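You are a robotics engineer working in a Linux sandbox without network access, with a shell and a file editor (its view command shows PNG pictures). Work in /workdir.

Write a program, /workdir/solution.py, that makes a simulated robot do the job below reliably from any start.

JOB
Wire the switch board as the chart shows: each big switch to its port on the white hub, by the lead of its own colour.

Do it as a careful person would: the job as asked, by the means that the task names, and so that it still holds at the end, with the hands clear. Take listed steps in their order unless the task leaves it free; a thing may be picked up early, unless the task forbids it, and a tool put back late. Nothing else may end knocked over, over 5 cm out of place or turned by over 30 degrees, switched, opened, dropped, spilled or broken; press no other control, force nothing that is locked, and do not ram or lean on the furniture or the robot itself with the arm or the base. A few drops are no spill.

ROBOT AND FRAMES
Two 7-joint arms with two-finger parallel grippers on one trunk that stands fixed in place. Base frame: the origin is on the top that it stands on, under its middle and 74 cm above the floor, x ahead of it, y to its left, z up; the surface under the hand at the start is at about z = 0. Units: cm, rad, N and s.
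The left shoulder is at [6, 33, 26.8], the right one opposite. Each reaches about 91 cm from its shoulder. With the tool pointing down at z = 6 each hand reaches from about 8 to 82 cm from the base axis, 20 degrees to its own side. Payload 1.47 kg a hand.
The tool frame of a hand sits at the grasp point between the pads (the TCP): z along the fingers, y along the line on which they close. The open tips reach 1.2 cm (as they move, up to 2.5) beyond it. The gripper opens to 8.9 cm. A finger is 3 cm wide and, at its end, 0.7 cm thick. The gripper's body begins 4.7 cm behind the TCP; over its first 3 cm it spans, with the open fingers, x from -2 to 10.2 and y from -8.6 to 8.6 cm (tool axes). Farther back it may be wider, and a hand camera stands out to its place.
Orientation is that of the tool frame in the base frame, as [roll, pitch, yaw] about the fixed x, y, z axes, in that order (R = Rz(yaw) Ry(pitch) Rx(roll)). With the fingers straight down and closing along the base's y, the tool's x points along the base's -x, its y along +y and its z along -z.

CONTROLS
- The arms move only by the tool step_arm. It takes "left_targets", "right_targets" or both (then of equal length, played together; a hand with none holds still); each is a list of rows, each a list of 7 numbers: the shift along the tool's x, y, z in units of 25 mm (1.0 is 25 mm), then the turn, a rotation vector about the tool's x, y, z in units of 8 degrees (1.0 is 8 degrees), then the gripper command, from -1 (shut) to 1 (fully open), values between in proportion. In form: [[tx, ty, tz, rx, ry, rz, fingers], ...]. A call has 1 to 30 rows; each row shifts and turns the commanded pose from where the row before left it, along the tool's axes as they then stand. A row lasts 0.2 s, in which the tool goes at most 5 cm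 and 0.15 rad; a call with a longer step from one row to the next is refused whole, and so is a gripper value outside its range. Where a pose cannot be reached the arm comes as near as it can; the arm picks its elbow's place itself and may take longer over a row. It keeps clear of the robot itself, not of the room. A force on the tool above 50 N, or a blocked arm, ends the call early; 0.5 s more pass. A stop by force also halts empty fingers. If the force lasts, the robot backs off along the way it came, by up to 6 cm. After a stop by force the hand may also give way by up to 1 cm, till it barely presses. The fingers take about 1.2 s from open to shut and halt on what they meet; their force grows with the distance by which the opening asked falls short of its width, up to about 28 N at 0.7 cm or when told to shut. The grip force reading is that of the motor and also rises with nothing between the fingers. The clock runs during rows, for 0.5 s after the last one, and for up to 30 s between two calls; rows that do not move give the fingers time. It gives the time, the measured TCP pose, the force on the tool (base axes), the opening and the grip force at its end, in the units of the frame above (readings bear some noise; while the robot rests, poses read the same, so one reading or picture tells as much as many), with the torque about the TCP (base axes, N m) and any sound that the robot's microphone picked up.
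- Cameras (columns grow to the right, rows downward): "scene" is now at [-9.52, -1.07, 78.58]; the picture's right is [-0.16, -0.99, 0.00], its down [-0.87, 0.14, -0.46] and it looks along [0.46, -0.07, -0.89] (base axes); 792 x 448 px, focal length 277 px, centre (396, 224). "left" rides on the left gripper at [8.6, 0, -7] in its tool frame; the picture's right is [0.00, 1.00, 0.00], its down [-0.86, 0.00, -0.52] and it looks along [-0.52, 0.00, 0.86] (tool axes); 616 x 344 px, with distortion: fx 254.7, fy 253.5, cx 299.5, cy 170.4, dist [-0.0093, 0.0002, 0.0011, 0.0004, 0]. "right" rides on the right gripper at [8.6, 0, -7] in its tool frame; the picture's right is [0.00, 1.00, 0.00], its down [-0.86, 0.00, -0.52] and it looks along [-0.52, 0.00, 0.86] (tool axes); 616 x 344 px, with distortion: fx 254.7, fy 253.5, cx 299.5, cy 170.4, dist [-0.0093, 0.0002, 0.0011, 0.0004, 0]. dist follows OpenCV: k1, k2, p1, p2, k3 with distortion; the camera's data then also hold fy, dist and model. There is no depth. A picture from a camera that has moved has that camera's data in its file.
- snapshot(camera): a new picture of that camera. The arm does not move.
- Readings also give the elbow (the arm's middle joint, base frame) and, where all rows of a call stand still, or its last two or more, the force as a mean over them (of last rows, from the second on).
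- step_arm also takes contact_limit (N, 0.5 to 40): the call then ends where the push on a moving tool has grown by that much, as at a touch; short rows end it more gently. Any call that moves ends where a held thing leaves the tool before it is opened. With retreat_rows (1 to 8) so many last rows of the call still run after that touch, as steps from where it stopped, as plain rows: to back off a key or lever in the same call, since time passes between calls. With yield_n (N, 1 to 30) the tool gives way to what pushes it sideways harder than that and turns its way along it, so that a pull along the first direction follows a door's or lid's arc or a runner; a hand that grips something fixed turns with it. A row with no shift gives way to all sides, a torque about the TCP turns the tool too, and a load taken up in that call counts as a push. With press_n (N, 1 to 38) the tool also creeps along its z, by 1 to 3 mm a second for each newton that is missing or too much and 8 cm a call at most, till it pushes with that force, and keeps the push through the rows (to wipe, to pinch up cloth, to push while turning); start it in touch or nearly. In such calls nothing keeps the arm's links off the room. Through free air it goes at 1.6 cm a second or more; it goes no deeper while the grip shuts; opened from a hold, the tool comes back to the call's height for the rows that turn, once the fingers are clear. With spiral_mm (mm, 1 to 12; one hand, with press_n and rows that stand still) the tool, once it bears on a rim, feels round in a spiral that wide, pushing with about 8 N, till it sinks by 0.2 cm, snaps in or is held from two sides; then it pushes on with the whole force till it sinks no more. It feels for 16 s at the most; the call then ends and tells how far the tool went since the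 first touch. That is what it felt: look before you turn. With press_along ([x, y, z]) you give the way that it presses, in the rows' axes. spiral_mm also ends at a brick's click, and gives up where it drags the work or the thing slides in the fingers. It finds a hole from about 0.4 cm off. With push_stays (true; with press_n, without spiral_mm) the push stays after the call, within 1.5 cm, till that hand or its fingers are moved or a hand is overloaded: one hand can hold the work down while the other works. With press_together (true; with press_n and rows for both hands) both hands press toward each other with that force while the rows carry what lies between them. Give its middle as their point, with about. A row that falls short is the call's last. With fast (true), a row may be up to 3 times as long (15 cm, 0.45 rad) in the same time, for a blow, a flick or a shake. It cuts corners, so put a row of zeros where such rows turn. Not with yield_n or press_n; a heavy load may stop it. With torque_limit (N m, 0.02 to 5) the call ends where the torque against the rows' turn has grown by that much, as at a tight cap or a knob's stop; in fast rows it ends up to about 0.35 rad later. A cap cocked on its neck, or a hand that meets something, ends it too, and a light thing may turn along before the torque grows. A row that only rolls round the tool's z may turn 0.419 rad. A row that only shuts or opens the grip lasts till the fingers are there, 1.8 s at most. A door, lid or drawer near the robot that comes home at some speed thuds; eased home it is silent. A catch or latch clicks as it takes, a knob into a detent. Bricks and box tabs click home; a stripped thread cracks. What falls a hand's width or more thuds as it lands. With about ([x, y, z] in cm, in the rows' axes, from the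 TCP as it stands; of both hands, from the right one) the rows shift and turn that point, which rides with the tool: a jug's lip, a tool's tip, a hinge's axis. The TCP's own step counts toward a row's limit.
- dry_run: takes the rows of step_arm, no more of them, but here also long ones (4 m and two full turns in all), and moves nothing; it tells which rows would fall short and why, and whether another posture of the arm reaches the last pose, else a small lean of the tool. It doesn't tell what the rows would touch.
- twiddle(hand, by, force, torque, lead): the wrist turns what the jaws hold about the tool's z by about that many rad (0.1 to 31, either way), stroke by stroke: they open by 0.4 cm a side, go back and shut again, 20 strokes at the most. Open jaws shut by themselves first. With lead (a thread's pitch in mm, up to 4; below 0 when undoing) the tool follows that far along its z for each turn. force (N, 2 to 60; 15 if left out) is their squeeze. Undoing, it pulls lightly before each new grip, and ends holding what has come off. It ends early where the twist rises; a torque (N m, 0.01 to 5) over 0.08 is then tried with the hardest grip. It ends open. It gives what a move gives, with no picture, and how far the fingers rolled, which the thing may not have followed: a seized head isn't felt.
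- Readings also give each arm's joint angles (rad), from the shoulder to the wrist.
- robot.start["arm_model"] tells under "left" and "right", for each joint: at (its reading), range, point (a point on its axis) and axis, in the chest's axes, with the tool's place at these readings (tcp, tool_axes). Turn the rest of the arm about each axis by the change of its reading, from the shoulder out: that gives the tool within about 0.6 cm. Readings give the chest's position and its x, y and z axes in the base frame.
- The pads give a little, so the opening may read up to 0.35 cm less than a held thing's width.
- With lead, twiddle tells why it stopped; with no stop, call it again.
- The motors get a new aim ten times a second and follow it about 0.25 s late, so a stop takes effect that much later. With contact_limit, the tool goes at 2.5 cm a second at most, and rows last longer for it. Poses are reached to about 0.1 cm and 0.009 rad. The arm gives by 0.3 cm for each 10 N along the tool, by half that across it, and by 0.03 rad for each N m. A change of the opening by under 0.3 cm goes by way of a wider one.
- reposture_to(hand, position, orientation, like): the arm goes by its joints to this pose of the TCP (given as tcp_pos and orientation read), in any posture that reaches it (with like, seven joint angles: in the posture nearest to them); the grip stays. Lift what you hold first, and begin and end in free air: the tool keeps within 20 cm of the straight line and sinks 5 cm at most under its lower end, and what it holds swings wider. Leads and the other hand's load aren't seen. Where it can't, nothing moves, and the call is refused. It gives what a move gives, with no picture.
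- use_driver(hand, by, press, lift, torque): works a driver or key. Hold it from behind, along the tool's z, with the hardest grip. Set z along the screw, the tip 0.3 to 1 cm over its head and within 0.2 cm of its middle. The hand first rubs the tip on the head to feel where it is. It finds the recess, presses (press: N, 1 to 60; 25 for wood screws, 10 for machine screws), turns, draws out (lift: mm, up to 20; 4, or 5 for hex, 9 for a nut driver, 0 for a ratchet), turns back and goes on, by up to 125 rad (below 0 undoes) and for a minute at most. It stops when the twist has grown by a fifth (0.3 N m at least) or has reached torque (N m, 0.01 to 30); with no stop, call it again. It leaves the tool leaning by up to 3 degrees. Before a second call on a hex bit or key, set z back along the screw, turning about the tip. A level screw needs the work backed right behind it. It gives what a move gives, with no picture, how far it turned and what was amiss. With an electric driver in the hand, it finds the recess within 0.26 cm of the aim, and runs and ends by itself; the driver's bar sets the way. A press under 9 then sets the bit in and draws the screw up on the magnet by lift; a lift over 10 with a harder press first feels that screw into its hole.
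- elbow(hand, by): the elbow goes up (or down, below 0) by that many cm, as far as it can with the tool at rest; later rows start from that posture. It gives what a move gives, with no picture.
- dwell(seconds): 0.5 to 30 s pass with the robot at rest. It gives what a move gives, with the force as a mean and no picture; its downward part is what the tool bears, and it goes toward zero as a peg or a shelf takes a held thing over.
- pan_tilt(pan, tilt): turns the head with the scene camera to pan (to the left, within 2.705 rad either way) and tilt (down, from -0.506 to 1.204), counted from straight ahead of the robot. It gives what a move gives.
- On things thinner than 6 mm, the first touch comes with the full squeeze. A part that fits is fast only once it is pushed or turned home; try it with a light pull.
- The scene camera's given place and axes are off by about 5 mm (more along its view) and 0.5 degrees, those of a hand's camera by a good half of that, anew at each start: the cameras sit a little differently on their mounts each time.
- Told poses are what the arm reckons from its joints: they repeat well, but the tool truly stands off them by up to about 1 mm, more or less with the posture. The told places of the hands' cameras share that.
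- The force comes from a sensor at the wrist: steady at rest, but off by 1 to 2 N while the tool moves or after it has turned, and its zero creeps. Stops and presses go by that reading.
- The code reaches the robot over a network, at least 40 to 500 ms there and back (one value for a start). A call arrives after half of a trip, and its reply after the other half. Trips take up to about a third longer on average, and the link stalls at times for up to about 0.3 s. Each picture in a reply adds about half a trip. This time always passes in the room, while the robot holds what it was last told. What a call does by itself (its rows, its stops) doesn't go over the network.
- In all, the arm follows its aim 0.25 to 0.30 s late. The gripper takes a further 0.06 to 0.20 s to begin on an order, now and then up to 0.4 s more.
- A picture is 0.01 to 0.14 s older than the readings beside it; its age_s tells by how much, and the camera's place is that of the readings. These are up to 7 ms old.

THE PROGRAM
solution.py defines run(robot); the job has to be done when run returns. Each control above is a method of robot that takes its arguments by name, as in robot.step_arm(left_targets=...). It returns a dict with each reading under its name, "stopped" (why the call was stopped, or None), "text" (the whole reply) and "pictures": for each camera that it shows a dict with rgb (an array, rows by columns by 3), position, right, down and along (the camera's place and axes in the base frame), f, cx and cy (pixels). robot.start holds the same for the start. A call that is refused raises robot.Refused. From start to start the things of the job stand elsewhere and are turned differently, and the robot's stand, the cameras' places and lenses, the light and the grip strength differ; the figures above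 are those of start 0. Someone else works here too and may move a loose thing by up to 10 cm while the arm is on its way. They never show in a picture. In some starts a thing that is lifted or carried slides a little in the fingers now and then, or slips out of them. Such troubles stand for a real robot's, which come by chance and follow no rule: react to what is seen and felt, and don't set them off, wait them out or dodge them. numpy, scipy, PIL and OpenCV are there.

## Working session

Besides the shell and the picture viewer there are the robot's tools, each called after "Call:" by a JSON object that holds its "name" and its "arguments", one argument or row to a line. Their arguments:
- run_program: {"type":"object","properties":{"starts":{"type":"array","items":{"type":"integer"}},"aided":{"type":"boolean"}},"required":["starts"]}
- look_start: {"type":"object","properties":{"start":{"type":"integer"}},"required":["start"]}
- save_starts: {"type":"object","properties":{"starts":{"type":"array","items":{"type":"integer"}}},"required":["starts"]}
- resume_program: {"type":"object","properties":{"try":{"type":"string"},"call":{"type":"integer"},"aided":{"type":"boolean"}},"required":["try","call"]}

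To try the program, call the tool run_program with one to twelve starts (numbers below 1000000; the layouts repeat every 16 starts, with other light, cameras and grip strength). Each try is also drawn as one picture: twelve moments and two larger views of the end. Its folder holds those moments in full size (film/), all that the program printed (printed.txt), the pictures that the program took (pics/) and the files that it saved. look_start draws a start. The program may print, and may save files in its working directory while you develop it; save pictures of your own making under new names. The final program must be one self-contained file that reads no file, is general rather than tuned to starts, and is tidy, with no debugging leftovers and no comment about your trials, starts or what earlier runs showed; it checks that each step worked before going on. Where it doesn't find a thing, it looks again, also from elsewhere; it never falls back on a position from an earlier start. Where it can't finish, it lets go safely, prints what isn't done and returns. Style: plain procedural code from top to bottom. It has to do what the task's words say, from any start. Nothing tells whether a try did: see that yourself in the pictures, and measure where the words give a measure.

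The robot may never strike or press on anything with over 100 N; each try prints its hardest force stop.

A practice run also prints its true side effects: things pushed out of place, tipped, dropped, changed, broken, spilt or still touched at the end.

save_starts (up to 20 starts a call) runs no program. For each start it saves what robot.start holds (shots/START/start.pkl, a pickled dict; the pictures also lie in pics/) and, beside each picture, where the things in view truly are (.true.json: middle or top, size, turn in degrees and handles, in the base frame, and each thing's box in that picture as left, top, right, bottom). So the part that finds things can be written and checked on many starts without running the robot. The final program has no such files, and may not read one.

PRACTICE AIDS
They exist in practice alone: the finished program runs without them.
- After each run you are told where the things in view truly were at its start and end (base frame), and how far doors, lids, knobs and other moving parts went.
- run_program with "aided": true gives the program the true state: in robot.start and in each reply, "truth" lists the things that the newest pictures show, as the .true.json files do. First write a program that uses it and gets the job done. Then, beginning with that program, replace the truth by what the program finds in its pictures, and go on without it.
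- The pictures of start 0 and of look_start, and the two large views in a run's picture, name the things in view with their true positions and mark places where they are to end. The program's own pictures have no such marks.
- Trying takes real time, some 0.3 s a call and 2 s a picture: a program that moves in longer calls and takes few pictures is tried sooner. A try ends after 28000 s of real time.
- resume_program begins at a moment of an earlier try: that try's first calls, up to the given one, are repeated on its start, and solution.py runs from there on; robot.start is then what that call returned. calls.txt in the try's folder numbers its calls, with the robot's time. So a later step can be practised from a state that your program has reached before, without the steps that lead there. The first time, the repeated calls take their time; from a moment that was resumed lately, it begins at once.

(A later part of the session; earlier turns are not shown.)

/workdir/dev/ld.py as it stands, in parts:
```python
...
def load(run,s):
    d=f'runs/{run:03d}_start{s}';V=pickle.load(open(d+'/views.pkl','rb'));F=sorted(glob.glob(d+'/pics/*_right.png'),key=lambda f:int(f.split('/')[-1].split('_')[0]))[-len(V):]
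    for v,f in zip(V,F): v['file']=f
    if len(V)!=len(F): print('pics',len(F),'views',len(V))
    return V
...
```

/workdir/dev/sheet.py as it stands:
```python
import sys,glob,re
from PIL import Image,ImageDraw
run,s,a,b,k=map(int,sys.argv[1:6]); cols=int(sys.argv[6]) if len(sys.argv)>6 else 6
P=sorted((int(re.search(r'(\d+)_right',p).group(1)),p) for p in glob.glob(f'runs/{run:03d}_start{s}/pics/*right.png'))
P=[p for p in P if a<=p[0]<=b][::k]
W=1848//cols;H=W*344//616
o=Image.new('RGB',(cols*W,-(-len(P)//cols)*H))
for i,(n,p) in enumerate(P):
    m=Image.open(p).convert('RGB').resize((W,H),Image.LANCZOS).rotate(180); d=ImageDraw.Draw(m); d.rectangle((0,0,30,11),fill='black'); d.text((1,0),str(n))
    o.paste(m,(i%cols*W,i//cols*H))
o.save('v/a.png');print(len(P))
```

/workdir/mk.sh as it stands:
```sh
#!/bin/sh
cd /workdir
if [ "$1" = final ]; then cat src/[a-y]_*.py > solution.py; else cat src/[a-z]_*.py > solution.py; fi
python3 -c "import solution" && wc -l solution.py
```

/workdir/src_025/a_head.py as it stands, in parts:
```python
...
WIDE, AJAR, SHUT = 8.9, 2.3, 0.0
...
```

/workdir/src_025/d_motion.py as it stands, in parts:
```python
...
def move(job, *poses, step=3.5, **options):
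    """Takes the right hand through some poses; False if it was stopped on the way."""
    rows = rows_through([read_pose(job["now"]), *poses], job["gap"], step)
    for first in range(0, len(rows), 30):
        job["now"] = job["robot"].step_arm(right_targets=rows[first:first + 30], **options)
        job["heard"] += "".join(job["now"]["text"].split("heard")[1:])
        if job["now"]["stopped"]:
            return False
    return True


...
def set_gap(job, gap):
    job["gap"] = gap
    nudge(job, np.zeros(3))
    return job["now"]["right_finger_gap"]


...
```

View /workdir/v/a.png

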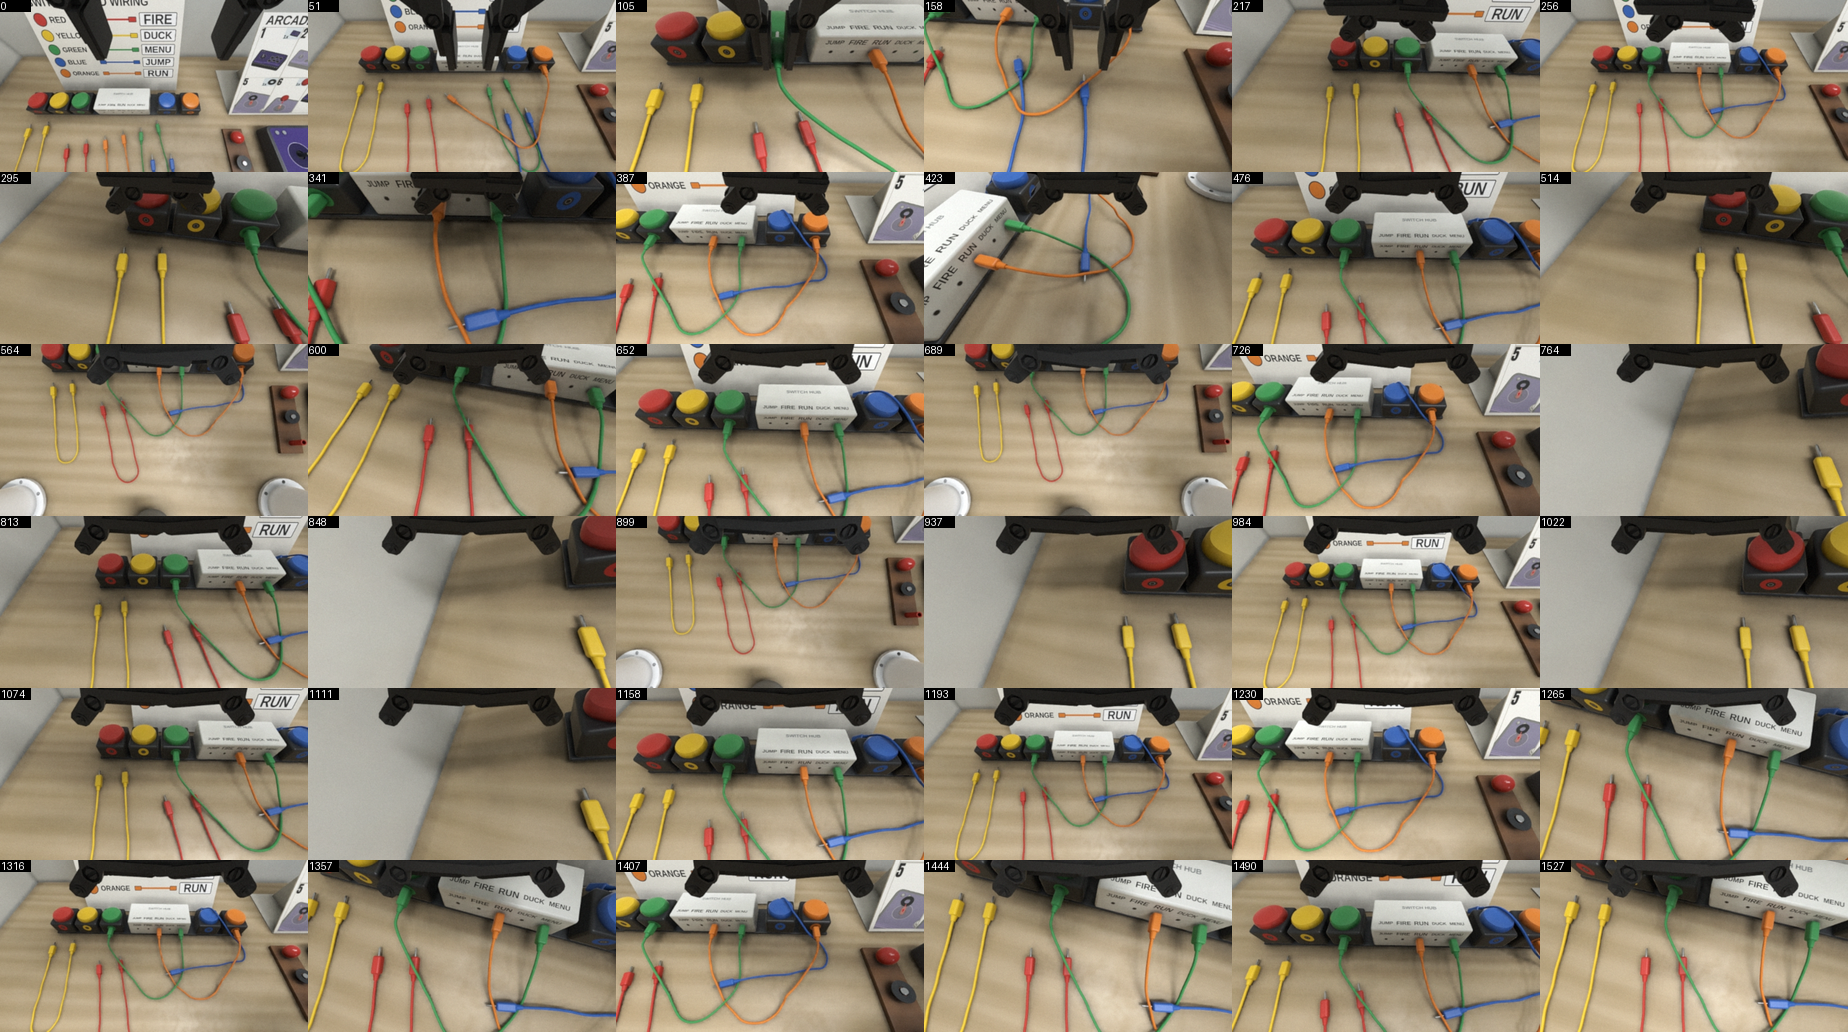

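```bash
cd /workdir; python3 dev/sheet.py 25 110 150 215 1 4; sed -n 140,205p runs/025_start110/calls.txt | tr '\n' ';' | sed 's/step_arm/m/g'
```

```text
15
140 258.1 s m;141 260.4 s m;142 262.2 s m;143 263.9 s m;144 265.4 s m;145 271.1 s m;146 277.3 s m;147 279.4 s m;148 280.6 s reposture_to;149 281.7 s m;150 281.8 s snapshot;151 285.2 s m;152 285.3 s snapshot;153 289.6 s m;154 289.7 s snapshot;155 291.9 s m;156 292.0 s snapshot;157 294.4 s m;158 294.5 s snapshot;159 296.9 s m;160 297.0 s snapshot;161 299.8 s m;162 299.9 s snapshot;163 302.3 s m;164 302.5 s snapshot;165 304.6 s m;166 308.4 s m;167 311.1 s m;168 316.8 s m;169 318.2 s m;170 319.1 s m;171 320.5 s m;172 320.6 s snapshot;173 321.7 s m;174 324.8 s m;175 330.4 s m;176 337.1 s m;177 338.0 s m;178 340.0 s m;179 340.9 s reposture_to;180 342.8 s m;181 342.9 s snapshot;182 347.6 s m;183 347.7 s snapshot;184 350.1 s m;185 350.2 s snapshot;186 353.2 s m;187 353.4 s snapshot;188 355.2 s m;189 355.3 s snapshot;190 357.7 s m;191 357.9 s snapshot;192 360.8 s m;193 360.9 s snapshot;194 362.5 s m;195 362.6 s snapshot;196 364.9 s m;197 368.7 s m;198 371.3 s m;199 377.0 s m;200 378.5 s m;201 379.9 s m;202 380.0 s snapshot;203 381.3 s m;204 384.4 s m;205 390.0 s m;
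```

View /workdir/v/a.png

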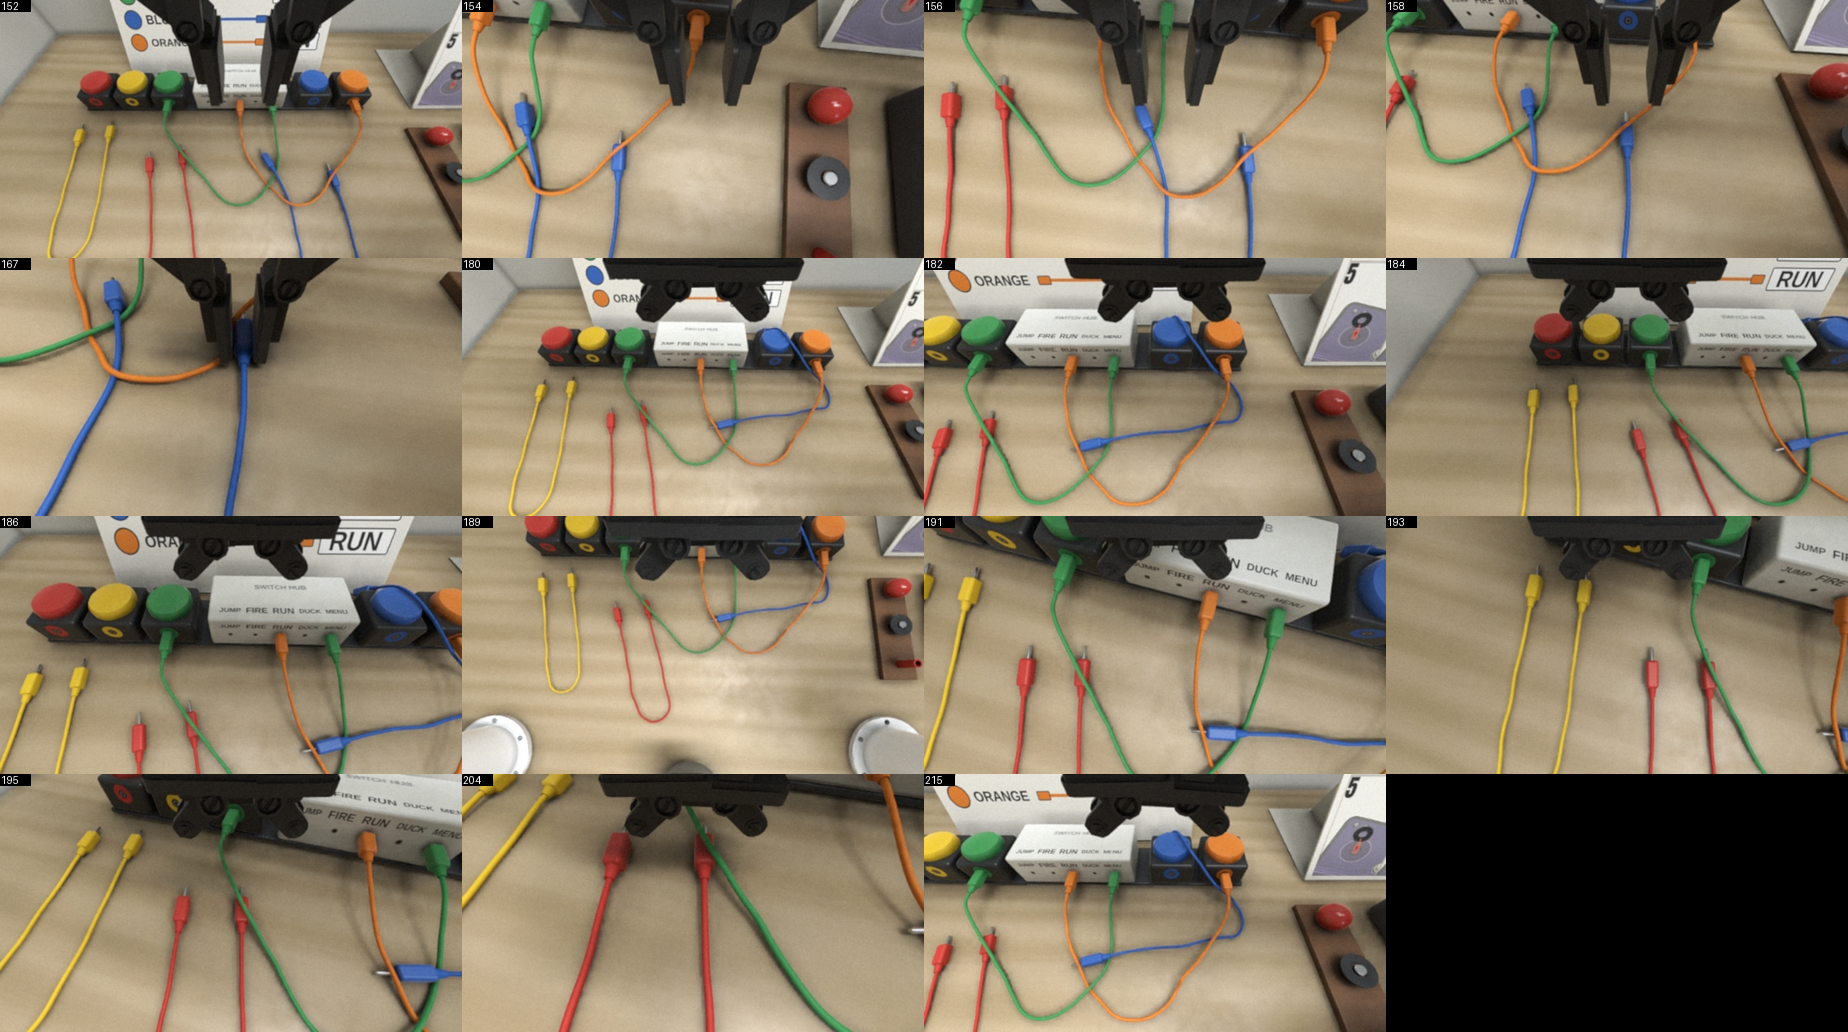

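```bash
cd /workdir; cat > solution.py <<'E'
def run(robot):
    print([l for l in robot.start["text"].split("\n") if not l.startswith(("left","chest","head","right_elbow","right joints"))])
    robot.snapshot(camera="right")
E
cp solution.py dev/peek.py
```

```text
(no output)
```

Call:
{"name": "resume_program", "arguments": {
  "try": "025_start110",
  "call": 175
}}

```text
start 110: the program ran to its end; ended at 331 s after 1 calls; force stops 1, the hardest at 58 N; side effects: none; picture: runs/026_start110/film.png
truly, at the start (base frame, cm): yellow lead middle [24.8, 23.5, 0.3]; yellow plug middle [36.2, 28.0, 0.6], turned 99.0 degrees; yellow plug middle [37.1, 22.6, 0.6], turned 99.0 degrees; red lead middle [19.6, 7.9, 0.3]; red plug middle [30.5, 13.5, 0.6], turned 104.0 degrees; red plug middle [31.9, 8.2, 0.6], turned 104.0 degrees; orange lead middle [22.2, -3.3, 0.3]; orange plug middle [33.0, 2.6, 0.6], turned 106.0 degrees; orange plug middle [34.5, -2.7, 0.6], turned 106.0 degrees; green lead middle [25.1, -13.2, 0.3]; green plug middle [35.4, -8.0, 0.6], turned 95.0 degrees; green plug middle [37.9, -13.1, 0.6], turned 103.0 degrees; blue lead middle [16.0, -15.7, 0.3]; blue plug middle [27.8, -11.8, 0.6], turned 99.0 degrees; blue plug middle [28.1, -17.1, 0.6], turned 97.0 degrees; wiring chart middle [59.1, 1.1, 14.0], turned -90.0 degrees
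truly, at the end (base frame, cm): yellow lead middle [24.8, 23.5, 0.3]; yellow plug middle [36.2, 28.0, 0.6], turned 99.0 degrees; yellow plug middle [37.1, 22.6, 0.6], turned 99.0 degrees; red lead middle [19.6, 7.9, 0.3]; red plug middle [30.5, 13.5, 0.6], turned 104.0 degrees; red plug middle [31.9, 8.2, 0.6], turned 104.0 degrees; orange lead middle [29.6, -11.8, 1.6]; orange plug middle [40.4, -1.9, 3.3], turned 90.0 degrees; orange plug middle [39.9, -23.4, 3.3], turned 89.0 degrees; green lead middle [30.0, 0.3, 1.3]; green plug middle [40.6, 11.6, 3.3], turned 89.0 degrees; green plug middle [40.3, -7.9, 3.3], turned 89.0 degrees; blue lead middle [37.0, -18.8, 2.3]; blue plug middle [29.6, -5.7, 0.7], turned -167.0 degrees; blue plug middle [50.3, -15.3, 2.0], turned 91.0 degrees; switch board middle [45.6, 1.1, 3.1], turned -91.0 degrees
['t: 330.4', 'right_tcp_pos: [27.57, 9.19, 3.23]', 'right_orientation: [-3.135, 0.004, -2.892]', 'right_wrist_force: [0.3, 0.0, 0.2]', 'right_mean force: [0.13, 0.08, 0.04]', 'right_moment: [0.01, 0.04, 0.0]', 'right_finger_gap: 0.47', 'right_grip_force: 0.1', 'right_joint angles: [0.082, 0.67, 1.047, 2.166, -0.853, 0.806, -1.702]', 'stops so far: 1, the hardest at 58 N']
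```

```bash
cd /workdir; cat > dev/map.py <<'E'
import sys,glob,re
run,s,a,b=map(int,sys.argv[1:5]);d=f'runs/{run:03d}_start{s}'
P=sorted(int(re.search(r'(\d+)_right',p).group(1)) for p in glob.glob(d+'/pics/*right.png'))[1:]
t0=0;out=[]
for l in open(d+'/calls.txt'):
    n,t,_,w=l.split()[:4]
    p=P.pop(0) if w=='snapshot' and P else None
    if a<=int(n)<=b: out.append(f"{n}:{'pic%s'%p if p else '%.1f'%(float(t)-t0)}{'R' if 'repo' in w else ''}")
    t0=float(t)
print(' '.join(out))
E
python3 dev/map.py 25 110 120 152
```

```text
120:1.3 121:4.6 122:2.1 123:0.9R 124:1.0 125:pic152 126:4.0 127:pic154 128:2.0 129:pic156 130:1.7 131:pic158 132:2.2 133:3.8 134:2.1 135:1.5 136:1.4 137:0.9 138:5.7 139:pic167 140:1.1 141:2.3 142:1.8 143:1.7 144:1.5 145:5.7 146:6.2 147:2.1 148:1.2R 149:1.1 150:pic180 151:3.4 152:pic182
```

Call:
{"name": "resume_program", "arguments": {
  "try": "025_start110",
  "call": 141
}}

```text
start 110: the program ran to its end; ended at 261 s after 1 calls; force stops 0; side effects: switch blue lead b is still touched; switch orange lead is still touched; picture: runs/027_start110/film.png
truly, at the start (base frame, cm): yellow lead middle [24.8, 23.5, 0.3]; yellow plug middle [36.2, 28.0, 0.6], turned 99.0 degrees; yellow plug middle [37.1, 22.6, 0.6], turned 99.0 degrees; red lead middle [19.6, 7.9, 0.3]; red plug middle [30.5, 13.5, 0.6], turned 104.0 degrees; red plug middle [31.9, 8.2, 0.6], turned 104.0 degrees; orange lead middle [22.2, -3.3, 0.3]; orange plug middle [33.0, 2.6, 0.6], turned 106.0 degrees; orange plug middle [34.5, -2.7, 0.6], turned 106.0 degrees; green lead middle [25.1, -13.2, 0.3]; green plug middle [35.4, -8.0, 0.6], turned 95.0 degrees; green plug middle [37.9, -13.1, 0.6], turned 103.0 degrees; blue lead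 middle [16.0, -15.7, 0.3]; blue plug middle [27.8, -11.8, 0.6], turned 99.0 degrees; blue plug middle [28.1, -17.1, 0.6], turned 97.0 degrees; wiring chart middle [59.1, 1.1, 14.0], turned -90.0 degrees
truly, at the end (base frame, cm): yellow lead middle [24.8, 23.5, 0.3]; yellow plug middle [36.2, 28.0, 0.6], turned 99.0 degrees; yellow plug middle [37.1, 22.6, 0.6], turned 99.0 degrees; red lead middle [19.6, 7.9, 0.3]; red plug middle [30.5, 13.5, 0.6], turned 104.0 degrees; red plug middle [31.9, 8.2, 0.6], turned 104.0 degrees; orange lead middle [30.3, -12.4, 1.5]; orange plug middle [40.9, -2.0, 3.3], turned 90.0 degrees; orange plug middle [40.9, -23.4, 3.3], turned 87.0 degrees; green lead middle [30.7, -0.6, 1.4]; green plug middle [40.9, 11.5, 3.3], turned 90.0 degrees; green plug middle [40.9, -8.0, 3.3], turned 90.0 degrees; blue lead middle [18.0, -13.0, 0.3]; blue plug middle [31.5, -7.6, 0.6], turned 115.0 degrees; blue plug middle [27.1, -18.2, 0.8], turned 96.0 degrees; dust washer middle [28.0, -36.5, 2.3], turned 90.0 degrees
['t: 260.4', 'right_tcp_pos: [26.19, -18.15, 3.16]', 'right_orientation: [-3.136, 0.007, -3.025]', 'right_wrist_force: [2.9, -2.1, 0.4]', 'right_moment: [0.04, -0.06, -0.04]', 'right_finger_gap: 1.25', 'right_grip_force: 27.5', 'right_joint angles: [-1.346, 1.138, 1.674, 2.899, -1.372, 1.182, -1.721]', "stopped in row 7 (right hand): the force on the tool changed by as much as was asked; the commanded pose now lies on the row's line, as far along as the tool got"]
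```

Call:
{"name": "resume_program", "arguments": {
  "try": "025_start110",
  "call": 143
}}

```text
start 110: the program ran to its end; ended at 264 s after 1 calls; force stops 0; side effects: switch blue lead b is still touched; switch orange lead is still touched; picture: runs/028_start110/film.png
truly, at the start (base frame, cm): yellow lead middle [24.8, 23.5, 0.3]; yellow plug middle [36.2, 28.0, 0.6], turned 99.0 degrees; yellow plug middle [37.1, 22.6, 0.6], turned 99.0 degrees; red lead middle [19.6, 7.9, 0.3]; red plug middle [30.5, 13.5, 0.6], turned 104.0 degrees; red plug middle [31.9, 8.2, 0.6], turned 104.0 degrees; orange lead middle [22.2, -3.3, 0.3]; orange plug middle [33.0, 2.6, 0.6], turned 106.0 degrees; orange plug middle [34.5, -2.7, 0.6], turned 106.0 degrees; green lead middle [25.1, -13.2, 0.3]; green plug middle [35.4, -8.0, 0.6], turned 95.0 degrees; green plug middle [37.9, -13.1, 0.6], turned 103.0 degrees; blue lead middle [16.0, -15.7, 0.3]; blue plug middle [27.8, -11.8, 0.6], turned 99.0 degrees; blue plug middle [28.1, -17.1, 0.6], turned 97.0 degrees; wiring chart middle [59.1, 1.1, 14.0], turned -90.0 degrees
truly, at the end (base frame, cm): yellow lead middle [24.8, 23.5, 0.3]; yellow plug middle [36.2, 28.0, 0.6], turned 99.0 degrees; yellow plug middle [37.1, 22.6, 0.6], turned 99.0 degrees; red lead middle [19.6, 7.9, 0.3]; red plug middle [30.5, 13.5, 0.6], turned 104.0 degrees; red plug middle [31.9, 8.2, 0.6], turned 104.0 degrees; orange lead middle [30.3, -12.5, 2.7]; orange plug middle [40.9, -2.0, 3.3], turned 90.0 degrees; orange plug middle [40.9, -23.4, 3.3], turned 87.0 degrees; green lead middle [30.7, -0.6, 1.5]; green plug middle [40.9, 11.5, 3.3], turned 90.0 degrees; green plug middle [40.9, -8.0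, 3.3], turned 90.0 degrees; blue lead middle [18.0, -12.9, 1.2]; blue plug middle [31.6, -7.8, 0.7], turned 113.0 degrees; blue plug middle [27.1, -18.1, 4.4], turned 96.0 degrees; dust washer middle [28.0, -36.5, 2.3], turned 90.0 degrees
['t: 263.9', 'right_tcp_pos: [26.19, -18.1, 6.79]', 'right_orientation: [-3.14, 0.009, -3.026]', 'right_wrist_force: [3.7, -2.2, -0.9]', 'right_moment: [-0.02, -0.03, -0.05]', 'right_finger_gap: 1.25', 'right_grip_force: 27.5', 'right_joint angles: [-1.407, 1.187, 1.852, 2.896, -1.215, 1.265, -1.766]', "stopped in row 2 (right hand): the force on the tool changed by as much as was asked; the commanded pose now lies on the row's line, as far along as the tool got"]
```

```bash
cd /workdir; ls runs/027_start110/pics runs/028_start110/pics | grep png; python3 - <<'E'
import glob
from PIL import Image
P=['runs/025_start110/pics/158_right.png','runs/025_start110/pics/167_right.png',sorted(glob.glob('runs/027_start110/pics/*right.png'))[-1],sorted(glob.glob('runs/028_start110/pics/*right.png'))[-1]]
ims=[Image.open(p).convert('RGB').rotate(180).crop((120,0,510,220)).resize((780,440),Image.LANCZOS).point(lambda v:255*(v/255)**0.65) for p in P]
W,H=ims[0].size
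o=Image.new('RGB',(2*W,2*H))
for i,m in enumerate(ims): o.paste(m,(i%2*W,i//2*H))
o.save('v/a.png')
E
```

```text
172_right.png
174_right.png
```

View /workdir/v/a.png

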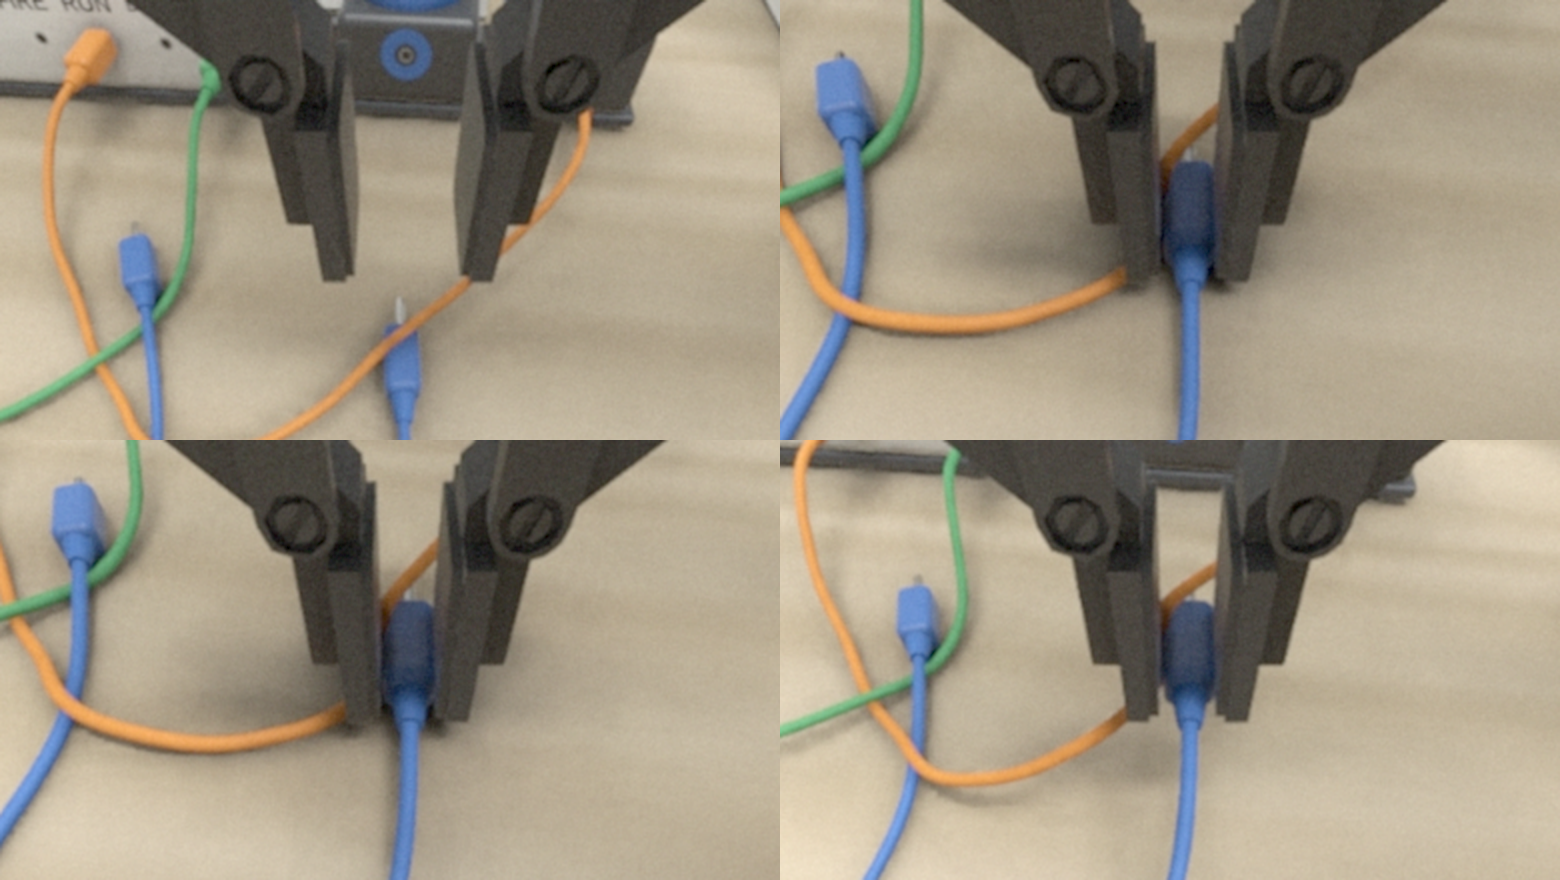

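```bash
cd /workdir; for r in 020 022; do for d in runs/${r}_start*; do echo -n "$d: "; grep -B1 "< take True" $d/log.txt | grep -o "gap [0-9.]*" | cut -c5- | tr '\n' ' '; echo; done; done
./mk.sh final; cat >> solution.py <<'E'

def run(robot):
    job = {"robot": robot, "now": robot.start, "gap": AJAR, "heard": ""}
    for g in (1.7, 1.35, 2.3, 1.25, 2.3, 1.15, 2.3, 1.05, 2.3, 0.9):
        t=job["now"]["t"]
        set_gap(job, g); r=job["now"]
        print(g, r["right_finger_gap"], r["right_grip_force"], r["right_wrist_force"], round(r["t"]-t,1), r["stopped"])
        if g<1.3 or g==1.7: robot.snapshot(camera="right")
E
```

```text
runs/020_start11: 1.22 1.22 1.22 1.22 1.22 1.22 1.22 1.22 1.22 1.22 
runs/020_start13: 1.20 1.20 1.20 1.20 1.20 1.20 1.68 1.68 1.64 1.64 0.24 1.64 1.20 1.20 1.20 1.20 1.59 1.59 1.64 0.28 0.24 1.20 
runs/020_start14: 1.19 1.19 1.19 1.19 1.32 1.19 1.19 1.19 1.19 1.19 0.27 1.19 
runs/020_start5: 1.20 1.20 1.20 1.20 0.80 1.20 1.20 1.20 1.20 1.20 1.20 1.20 1.20 1.20 
runs/020_start7: 1.20 1.20 1.20 1.20 1.20 1.20 1.20 1.20 1.20 1.20 1.20 
runs/020_start9: 1.20 1.20 1.20 0.32 1.20 1.20 1.20 1.20 1.20 1.20 1.20 1.20 1.20 1.20 
runs/022_start10: 1.20 1.20 1.20 1.20 1.20 1.20 1.20 1.20 1.20 1.20 1.20 
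runs/022_start12: 1.21 1.21 1.21 1.21 1.21 1.21 1.21 1.21 1.21 1.21 
runs/022_start15: 1.22 1.22 1.25 1.22 1.22 1.22 1.22 1.22 1.22 1.22 1.22 
runs/022_start22: 1.22 1.22 1.22 0.32 1.31 1.31 1.22 1.22 0.26 1.22 1.22 1.22 1.25 1.22 1.22 
runs/022_start29: 1.19 1.19 1.24 1.19 0.32 1.27 1.19 1.19 1.19 1.19 1.19 1.19 1.19 
runs/022_start8: 1.19 1.19 1.19 1.19 1.19 1.19 1.19 1.19 1.19 1.19 0.27 1.19 
1203 solution.py
```

Call:
{"name": "resume_program", "arguments": {
  "try": "025_start110",
  "call": 137
}}

```text
start 110: the program ran to its end; ended at 269 s after 15 calls; force stops 0; side effects: switch blue lead b is still touched; switch orange lead is still touched; picture: runs/029_start110/film.png
truly, at the start (base frame, cm): yellow lead middle [24.8, 23.5, 0.3]; yellow plug middle [36.2, 28.0, 0.6], turned 99.0 degrees; yellow plug middle [37.1, 22.6, 0.6], turned 99.0 degrees; red lead middle [19.6, 7.9, 0.3]; red plug middle [30.5, 13.5, 0.6], turned 104.0 degrees; red plug middle [31.9, 8.2, 0.6], turned 104.0 degrees; orange lead middle [22.2, -3.3, 0.3]; orange plug middle [33.0, 2.6, 0.6], turned 106.0 degrees; orange plug middle [34.5, -2.7, 0.6], turned 106.0 degrees; green lead middle [25.1, -13.2, 0.3]; green plug middle [35.4, -8.0, 0.6], turned 95.0 degrees; green plug middle [37.9, -13.1, 0.6], turned 103.0 degrees; blue lead middle [16.0, -15.7, 0.3]; blue plug middle [27.8, -11.8, 0.6], turned 99.0 degrees; blue plug middle [28.1, -17.1, 0.6], turned 97.0 degrees; wiring chart middle [59.1, 1.1, 14.0], turned -90.0 degrees
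truly, at the end (base frame, cm): yellow lead middle [24.8, 23.5, 0.3]; yellow plug middle [36.2, 28.0, 0.6], turned 99.0 degrees; yellow plug middle [37.1, 22.6, 0.6], turned 99.0 degrees; red lead middle [19.6, 7.9, 0.3]; red plug middle [30.5, 13.5, 0.6], turned 104.0 degrees; red plug middle [31.9, 8.2, 0.6], turned 104.0 degrees; orange lead middle [30.5, -12.0, 1.5]; orange plug middle [40.9, -2.0, 3.3], turned 90.0 degrees; orange plug middle [40.9, -23.4, 3.3], turned 89.0 degrees; green lead middle [30.5, -0.3, 1.4]; green plug middle [40.9, 11.5, 3.3], turned 90.0 degrees; green plug middle [40.9, -8.0, 3.3], turned 90.0 degrees; blue lead middle [18.2, -12.8, 0.3]; blue plug middle [31.3, -6.8, 0.6], turned 116.0 degrees; blue plug middle [27.9, -17.3, 0.6], turned 97.0 degrees; dust washer middle [28.0, -36.5, 2.3], turned 90.0 degrees
1.7 1.72 0.9 [0.1, -0.3, 1.5] 1.0 None
1.35 1.48 3.7 [0.9, -0.2, 2.5] 1.6 None
2.3 2.24 0.1 [1.0, -0.5, 1.0] 1.3 None
1.25 1.43 4.9 [0.4, 0.5, 2.6] 1.0 None
2.3 2.31 0.0 [0.6, -0.5, 1.0] 1.3 None
1.15 1.4 7.1 [0.4, 0.4, 2.7] 1.2 None
2.3 2.29 0.1 [0.2, -0.2, 0.9] 1.2 None
1.05 1.35 8.1 [-0.6, 0.1, 1.5] 1.5 None
2.3 2.24 0.0 [0.9, -0.8, 2.1] 1.5 None
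0.9 1.33 13.4 [0.2, -0.4, 3.2] 5.6 None
```

```bash
cd /workdir; python3 - <<'E'
import glob,re,json
from PIL import Image,ImageDraw
d='runs/025_start108/pics/'
P=sorted((int(re.search(r'(\d+)_right',p).group(1)),p) for p in glob.glob(d+'*right.png'))
P=[(n,p) for n,p in P if json.load(open(p[:-3]+'json'))['position'][2]<11.8]
cols=5;W,H=360,220
o=Image.new('RGB',(cols*W,-(-len(P)//cols)*H))
for i,(n,p) in enumerate(P):
    m=Image.open(p).convert('RGB').rotate(180).crop((135,0,495,220)).point(lambda v:255*(v/255)**0.65); dd=ImageDraw.Draw(m); dd.rectangle((0,0,30,11),fill='black'); dd.text((1,0),str(n))
    o.paste(m,(i%cols*W,i//cols*H))
o.save('v/a.png')
E
python3 dev/map.py 25 108 14 340 | cut -c1-2600
```

```text
14:1.1 15:pic19 16:4.7 17:pic21 18:2.9 19:pic24 20:2.4 21:pic26 22:2.2 23:4.7 24:0.9 25:1.5 26:pic33 27:1.2 28:3.5 29:10.2 30:pic39 31:2.5 32:pic41 33:1.6 34:2.9 35:2.8 36:1.3 37:5.4 38:3.3 39:0.9R 40:1.1 41:pic53 42:6.5 43:pic56 44:2.0 45:pic58 46:1.7 47:pic60 48:2.3 49:4.7 50:0.8 51:0.9 52:0.9 53:1.5 54:pic69 55:1.2 56:4.7 57:3.4 58:pic74 59:2.5 60:pic77 61:1.4 62:0.9 63:3.0 64:3.2 65:1.3 66:4.6 67:1.9 68:1.0R 69:1.0 70:pic89 71:4.8 72:pic92 73:2.1 74:pic94 75:1.6 76:pic96 77:3.0 78:3.8 79:1.5 80:1.3 81:1.5 82:1.2 83:pic104 84:1.2 85:1.4 86:3.8 87:9.1 88:pic111 89:2.5 90:pic113 91:1.4 92:0.9 93:0.8 94:2.3 95:11.3 96:2.3 97:1.3 98:4.5 99:2.2 100:0.9R 101:1.1 102:pic127 103:4.8 104:pic129 105:2.0 106:pic131 107:1.6 108:pic134 109:2.5 110:3.9 111:2.3 112:1.3 113:1.5 114:0.8 115:1.2 116:pic143 117:1.4 118:2.4 119:3.8 120:5.1 121:pic149 122:2.4 123:pic151 124:1.3 125:1.6 126:3.7 127:2.3 128:1.1 129:0.8 130:1.3 131:3.1 132:1.3 133:4.3 134:2.1 135:0.9R 136:1.0 137:pic167 138:4.0 139:pic169 140:2.1 141:pic171 142:1.7 143:pic173 144:1.9 145:4.7 146:0.9 147:0.8 148:0.9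 149:1.5 150:pic181 151:1.2 152:3.5 153:5.0 154:pic185 155:2.5 156:pic188 157:1.4 158:0.9 159:0.9 160:2.8 161:2.9 162:0.8 163:1.1 164:4.5 165:2.1 166:0.9R 167:1.0 168:pic201 169:4.1 170:pic203 171:2.2 172:pic205 173:1.6 174:pic207 175:2.2 176:4.7 177:1.2 178:pic212 179:1.1 180:4.1 181:6.2 182:pic216 183:2.5 184:pic218 185:1.4 186:2.9 187:2.8 188:0.9 189:1.1 190:4.7 191:2.8 192:1.0R 193:1.1 194:pic229 195:3.8 196:pic231 197:2.0 198:pic234 199:1.6 200:pic236 201:2.6 202:3.9 203:3.5 204:1.3 205:1.5 206:0.8 207:0.9 208:1.4 209:pic245 210:1.1 211:3.4 212:3.6 213:10.9 214:pic251 215:2.3 216:pic253 217:1.5 218:3.0 219:2.7 220:0.8 221:1.7 222:4.5 223:2.1 224:0.9R 225:1.1 226:pic264 227:2.9 228:pic266 229:3.2 230:pic268 231:2.0 232:pic271 233:3.4 234:pic273 235:2.1 236:pic275 237:1.7 238:pic277 239:3.5 240:3.8 241:2.7 242:1.3 243:1.6 244:0.9 245:0.8 246:1.3 247:pic287 248:1.1 249:2.7 250:4.6 251:3.7 252:pic292 253:2.5 254:pic294 255:1.3 256:0.9 257:0.9 258:0.9 259:2.0 260:5.2 261:2.1 262:1.1 263:0.8 264:1.3 265:3.3 266:1.2 267:4.5 268:2.2 269:1.0R 270:1.1 271:pic312 272:2.6 273:pic314 274:2.1 275:pic316 276:1.8 277:pic318 278:2.3 279:3.9 280:1.8 281:1.4 282:1.5 283:0.8 284:1.3 285:pic327 286:1.1 287:1.7 288:3.5 289:10.8 290:pic333 291:1.2R 292:2.1 293:pic336 294:1.3 295:0.9 296:0.9 297:0.8 298:2.3 299:6.7 300:2.4 301:1.1 302:0.8 303:1.5 304:2.6 305:1.1 306:0.9 307:1.3 308:2.7 309:1.3 310:4.8 311:1.9 312:0.9R 313:1.1 314:pic358 315:3.5 316:pic360 317:2.0 318:pic362 319:2.4 320:pic364 321:2.8 322:4.7 323:1.1 
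```

View /workdir/v/a.png

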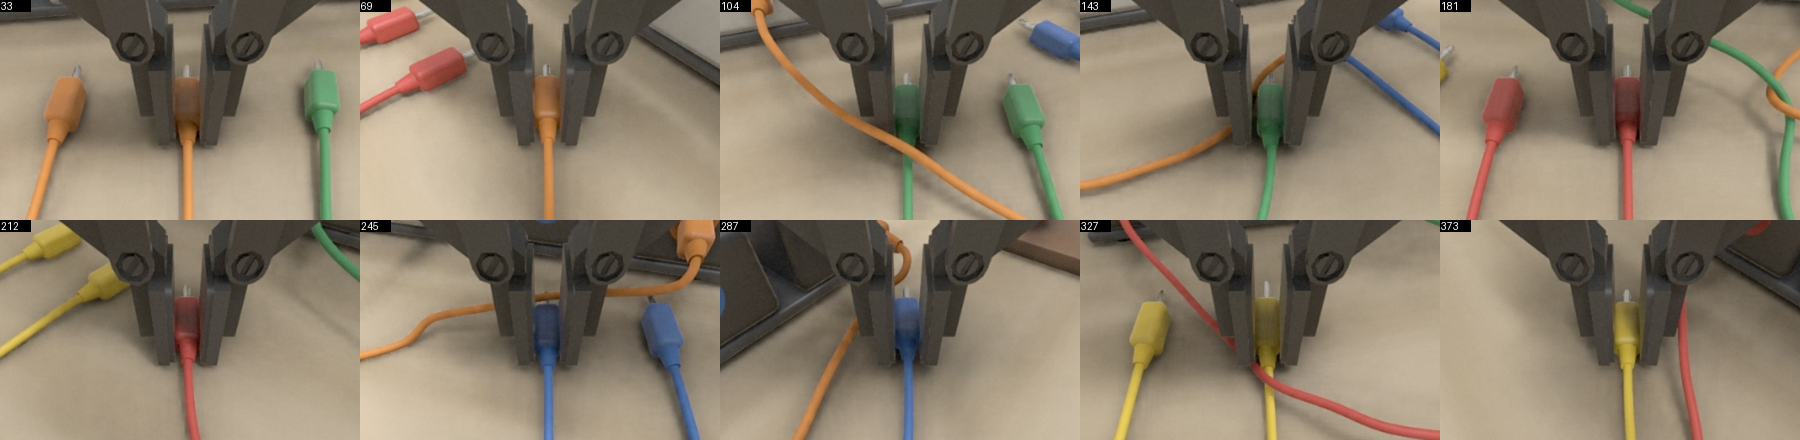

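```bash
cd /workdir; cp dev/peek.py solution.py
```

```text
(no output)
```

Call:
{"name": "resume_program", "arguments": {
  "try": "025_start108",
  "call": 117
}}

```text
start 108: the program ran to its end; ended at 228 s after 1 calls; force stops 1, the hardest at 50 N; side effects: switch green lead b is still touched; switch orange lead is still touched; picture: runs/030_start108/film.png
truly, at the start (base frame, cm): yellow lead middle [25.7, 23.6, 0.3]; yellow plug middle [37.9, 23.6, 0.6], turned 77.0 degrees; yellow plug middle [36.7, 18.3, 0.6], turned 77.0 degrees; red lead middle [23.4, 9.8, 0.3]; red plug middle [35.1, 13.4, 0.6], turned 94.0 degrees; red plug middle [35.5, 8.0, 0.6], turned 94.0 degrees; orange lead middle [25.8, 2.4, 0.3]; orange plug middle [38.0, 3.5, 0.6], turned 82.0 degrees; orange plug middle [37.3, -2.0, 0.6], turned 82.0 degrees; green lead middle [24.7, -6.9, 0.3]; green plug middle [36.9, -8.6, 0.6], turned 69.0 degrees; green plug middle [35.0, -13.7, 0.6], turned 69.0 degrees; blue lead middle [28.5, -24.5, 0.3]; blue plug middle [39.5, -18.9, 0.6], turned 104.0 degrees; blue plug middle [40.8, -24.3, 0.6], turned 104.0 degrees; ball top middle [39.6, -36.5, 2.7], turned 90.0 degrees
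truly, at the end (base frame, cm): yellow lead middle [25.7, 23.6, 0.3]; yellow plug middle [37.9, 23.6, 0.6], turned 77.0 degrees; yellow plug middle [36.7, 18.3, 0.6], turned 77.0 degrees; red lead middle [23.4, 9.8, 0.3]; red plug middle [35.1, 13.4, 0.6], turned 94.0 degrees; red plug middle [35.5, 8.0, 0.6], turned 94.0 degrees; orange lead middle [36.9, -9.5, 1.7]; orange plug middle [44.9, -3.3, 3.3], turned 88.0 degrees; orange plug middle [44.4, -24.7, 3.3], turned 87.0 degrees; green lead middle [32.3, -0.7, 1.1]; green plug middle [45.3, 10.2, 3.3], turned 90.0 degrees; green plug middle [35.3, -14.0, 0.9], turned 69.0 degrees; blue lead middle [28.5, -24.5, 0.3]; blue plug middle [39.5, -18.9, 0.6], turned 104.0 degrees; blue plug middle [40.8, -24.3, 0.6], turned 104.0 degrees; switch board middle [50.1, -0.4, 3.1], turned -91.0 degrees
['t: 227.2', 'right_tcp_pos: [34.0, -13.49, 3.21]', 'right_orientation: [-3.138, 0.031, 2.784]', 'right_wrist_force: [0.0, 0.1, -0.3]', 'right_moment: [0.0, 0.02, 0.01]', 'right_finger_gap: 1.2', 'right_grip_force: 26.0', 'right_joint angles: [-0.99, 0.538, 1.482, 2.648, -0.995, 0.688, -1.445]', 'stops so far: 1, the hardest at 50 N', 'stopped in row 1 (right hand): the held thing left the tool; the commanded pose is now the measured one']
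```

```bash
cd /workdir; python3 - <<'E'
import glob,re,numpy as np
np.set_printoptions(precision=2,suppress=True,linewidth=200)
A=[]
for f in sorted(glob.glob('runs/02[02]_start*/log.txt')):
    E=[]
    for l in open(f):
        if '< inspect_plug' in l and l.strip().endswith(']'):
            E.append([float(x) for x in l[l.rindex('[')+1:l.rindex(']')].split()])
    E=np.array(E);A+=list(E);print(f[5:16],E[:,1])
A=np.array(A);print(np.percentile(abs(A[:,1]),[50,80,90,95]),np.percentile(abs(A[:,3]),[50,80,90,95]))
E
```

```text
020_start11 [ 0.07  0.08  0.03 -0.03  0.04  0.08 -0.02 -0.02  0.01  0.1 ]
020_start13 [-0.02 -0.01  0.01  0.02 -0.07  0.02 -0.04  0.12  0.12  0.11  0.12  0.15  0.07 -0.   -0.07  0.02  0.11  0.02  0.03 -0.03  0.02  0.11]
020_start14 [-0.08  0.01  0.03  0.   -0.05 -0.06  0.01 -0.02 -0.06  0.02  0.01  0.07]
020_start5/ [ 0.02  0.02 -0.01  0.02 -0.05 -0.05  0.1   0.12  0.1   0.11 -0.03 -0.06  0.06  0.15]
020_start7/ [-0.12 -0.12 -0.12 -0.12 -0.1  -0.1  -0.05 -0.08 -0.   -0.09 -0.07 -0.09]
020_start9/ [-0.01 -0.1  -0.03  0.01  0.01 -0.07 -0.01 -0.04 -0.01 -0.02  0.02  0.03 -0.03 -0.06]
022_start10 [ 0.02  0.06  0.03 -0.02 -0.01  0.04 -0.02 -0.05  0.03  0.08  0.06]
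022_start12 [ 0.04  0.01  0.05  0.   -0.02  0.02  0.06  0.   -0.03  0.11]
022_start15 [-0.01 -0.03 -0.02 -0.05 -0.04 -0.09 -0.05 -0.1  -0.14 -0.08 -0.03]
022_start22 [-0.17 -0.1  -0.17 -0.11 -0.19 -0.11 -0.12 -0.15 -0.18  0.14 -0.06 -0.08 -0.06 -0.12 -0.15 -0.13  0.33 -0.08 -0.03]
022_start29 [ 0.02 -0.01 -0.02 -0.03 -0.08 -0.05 -0.04 -0.01 -0.   -0.1  -0.09  0.02 -0.02]
022_start8/ [0.16 0.11 0.08 0.15 0.1  0.07 0.16 0.1  0.09 0.19 0.12 0.15]
[0.06 0.11 0.13 0.15] [0.3  0.72 1.02 2.32]
```

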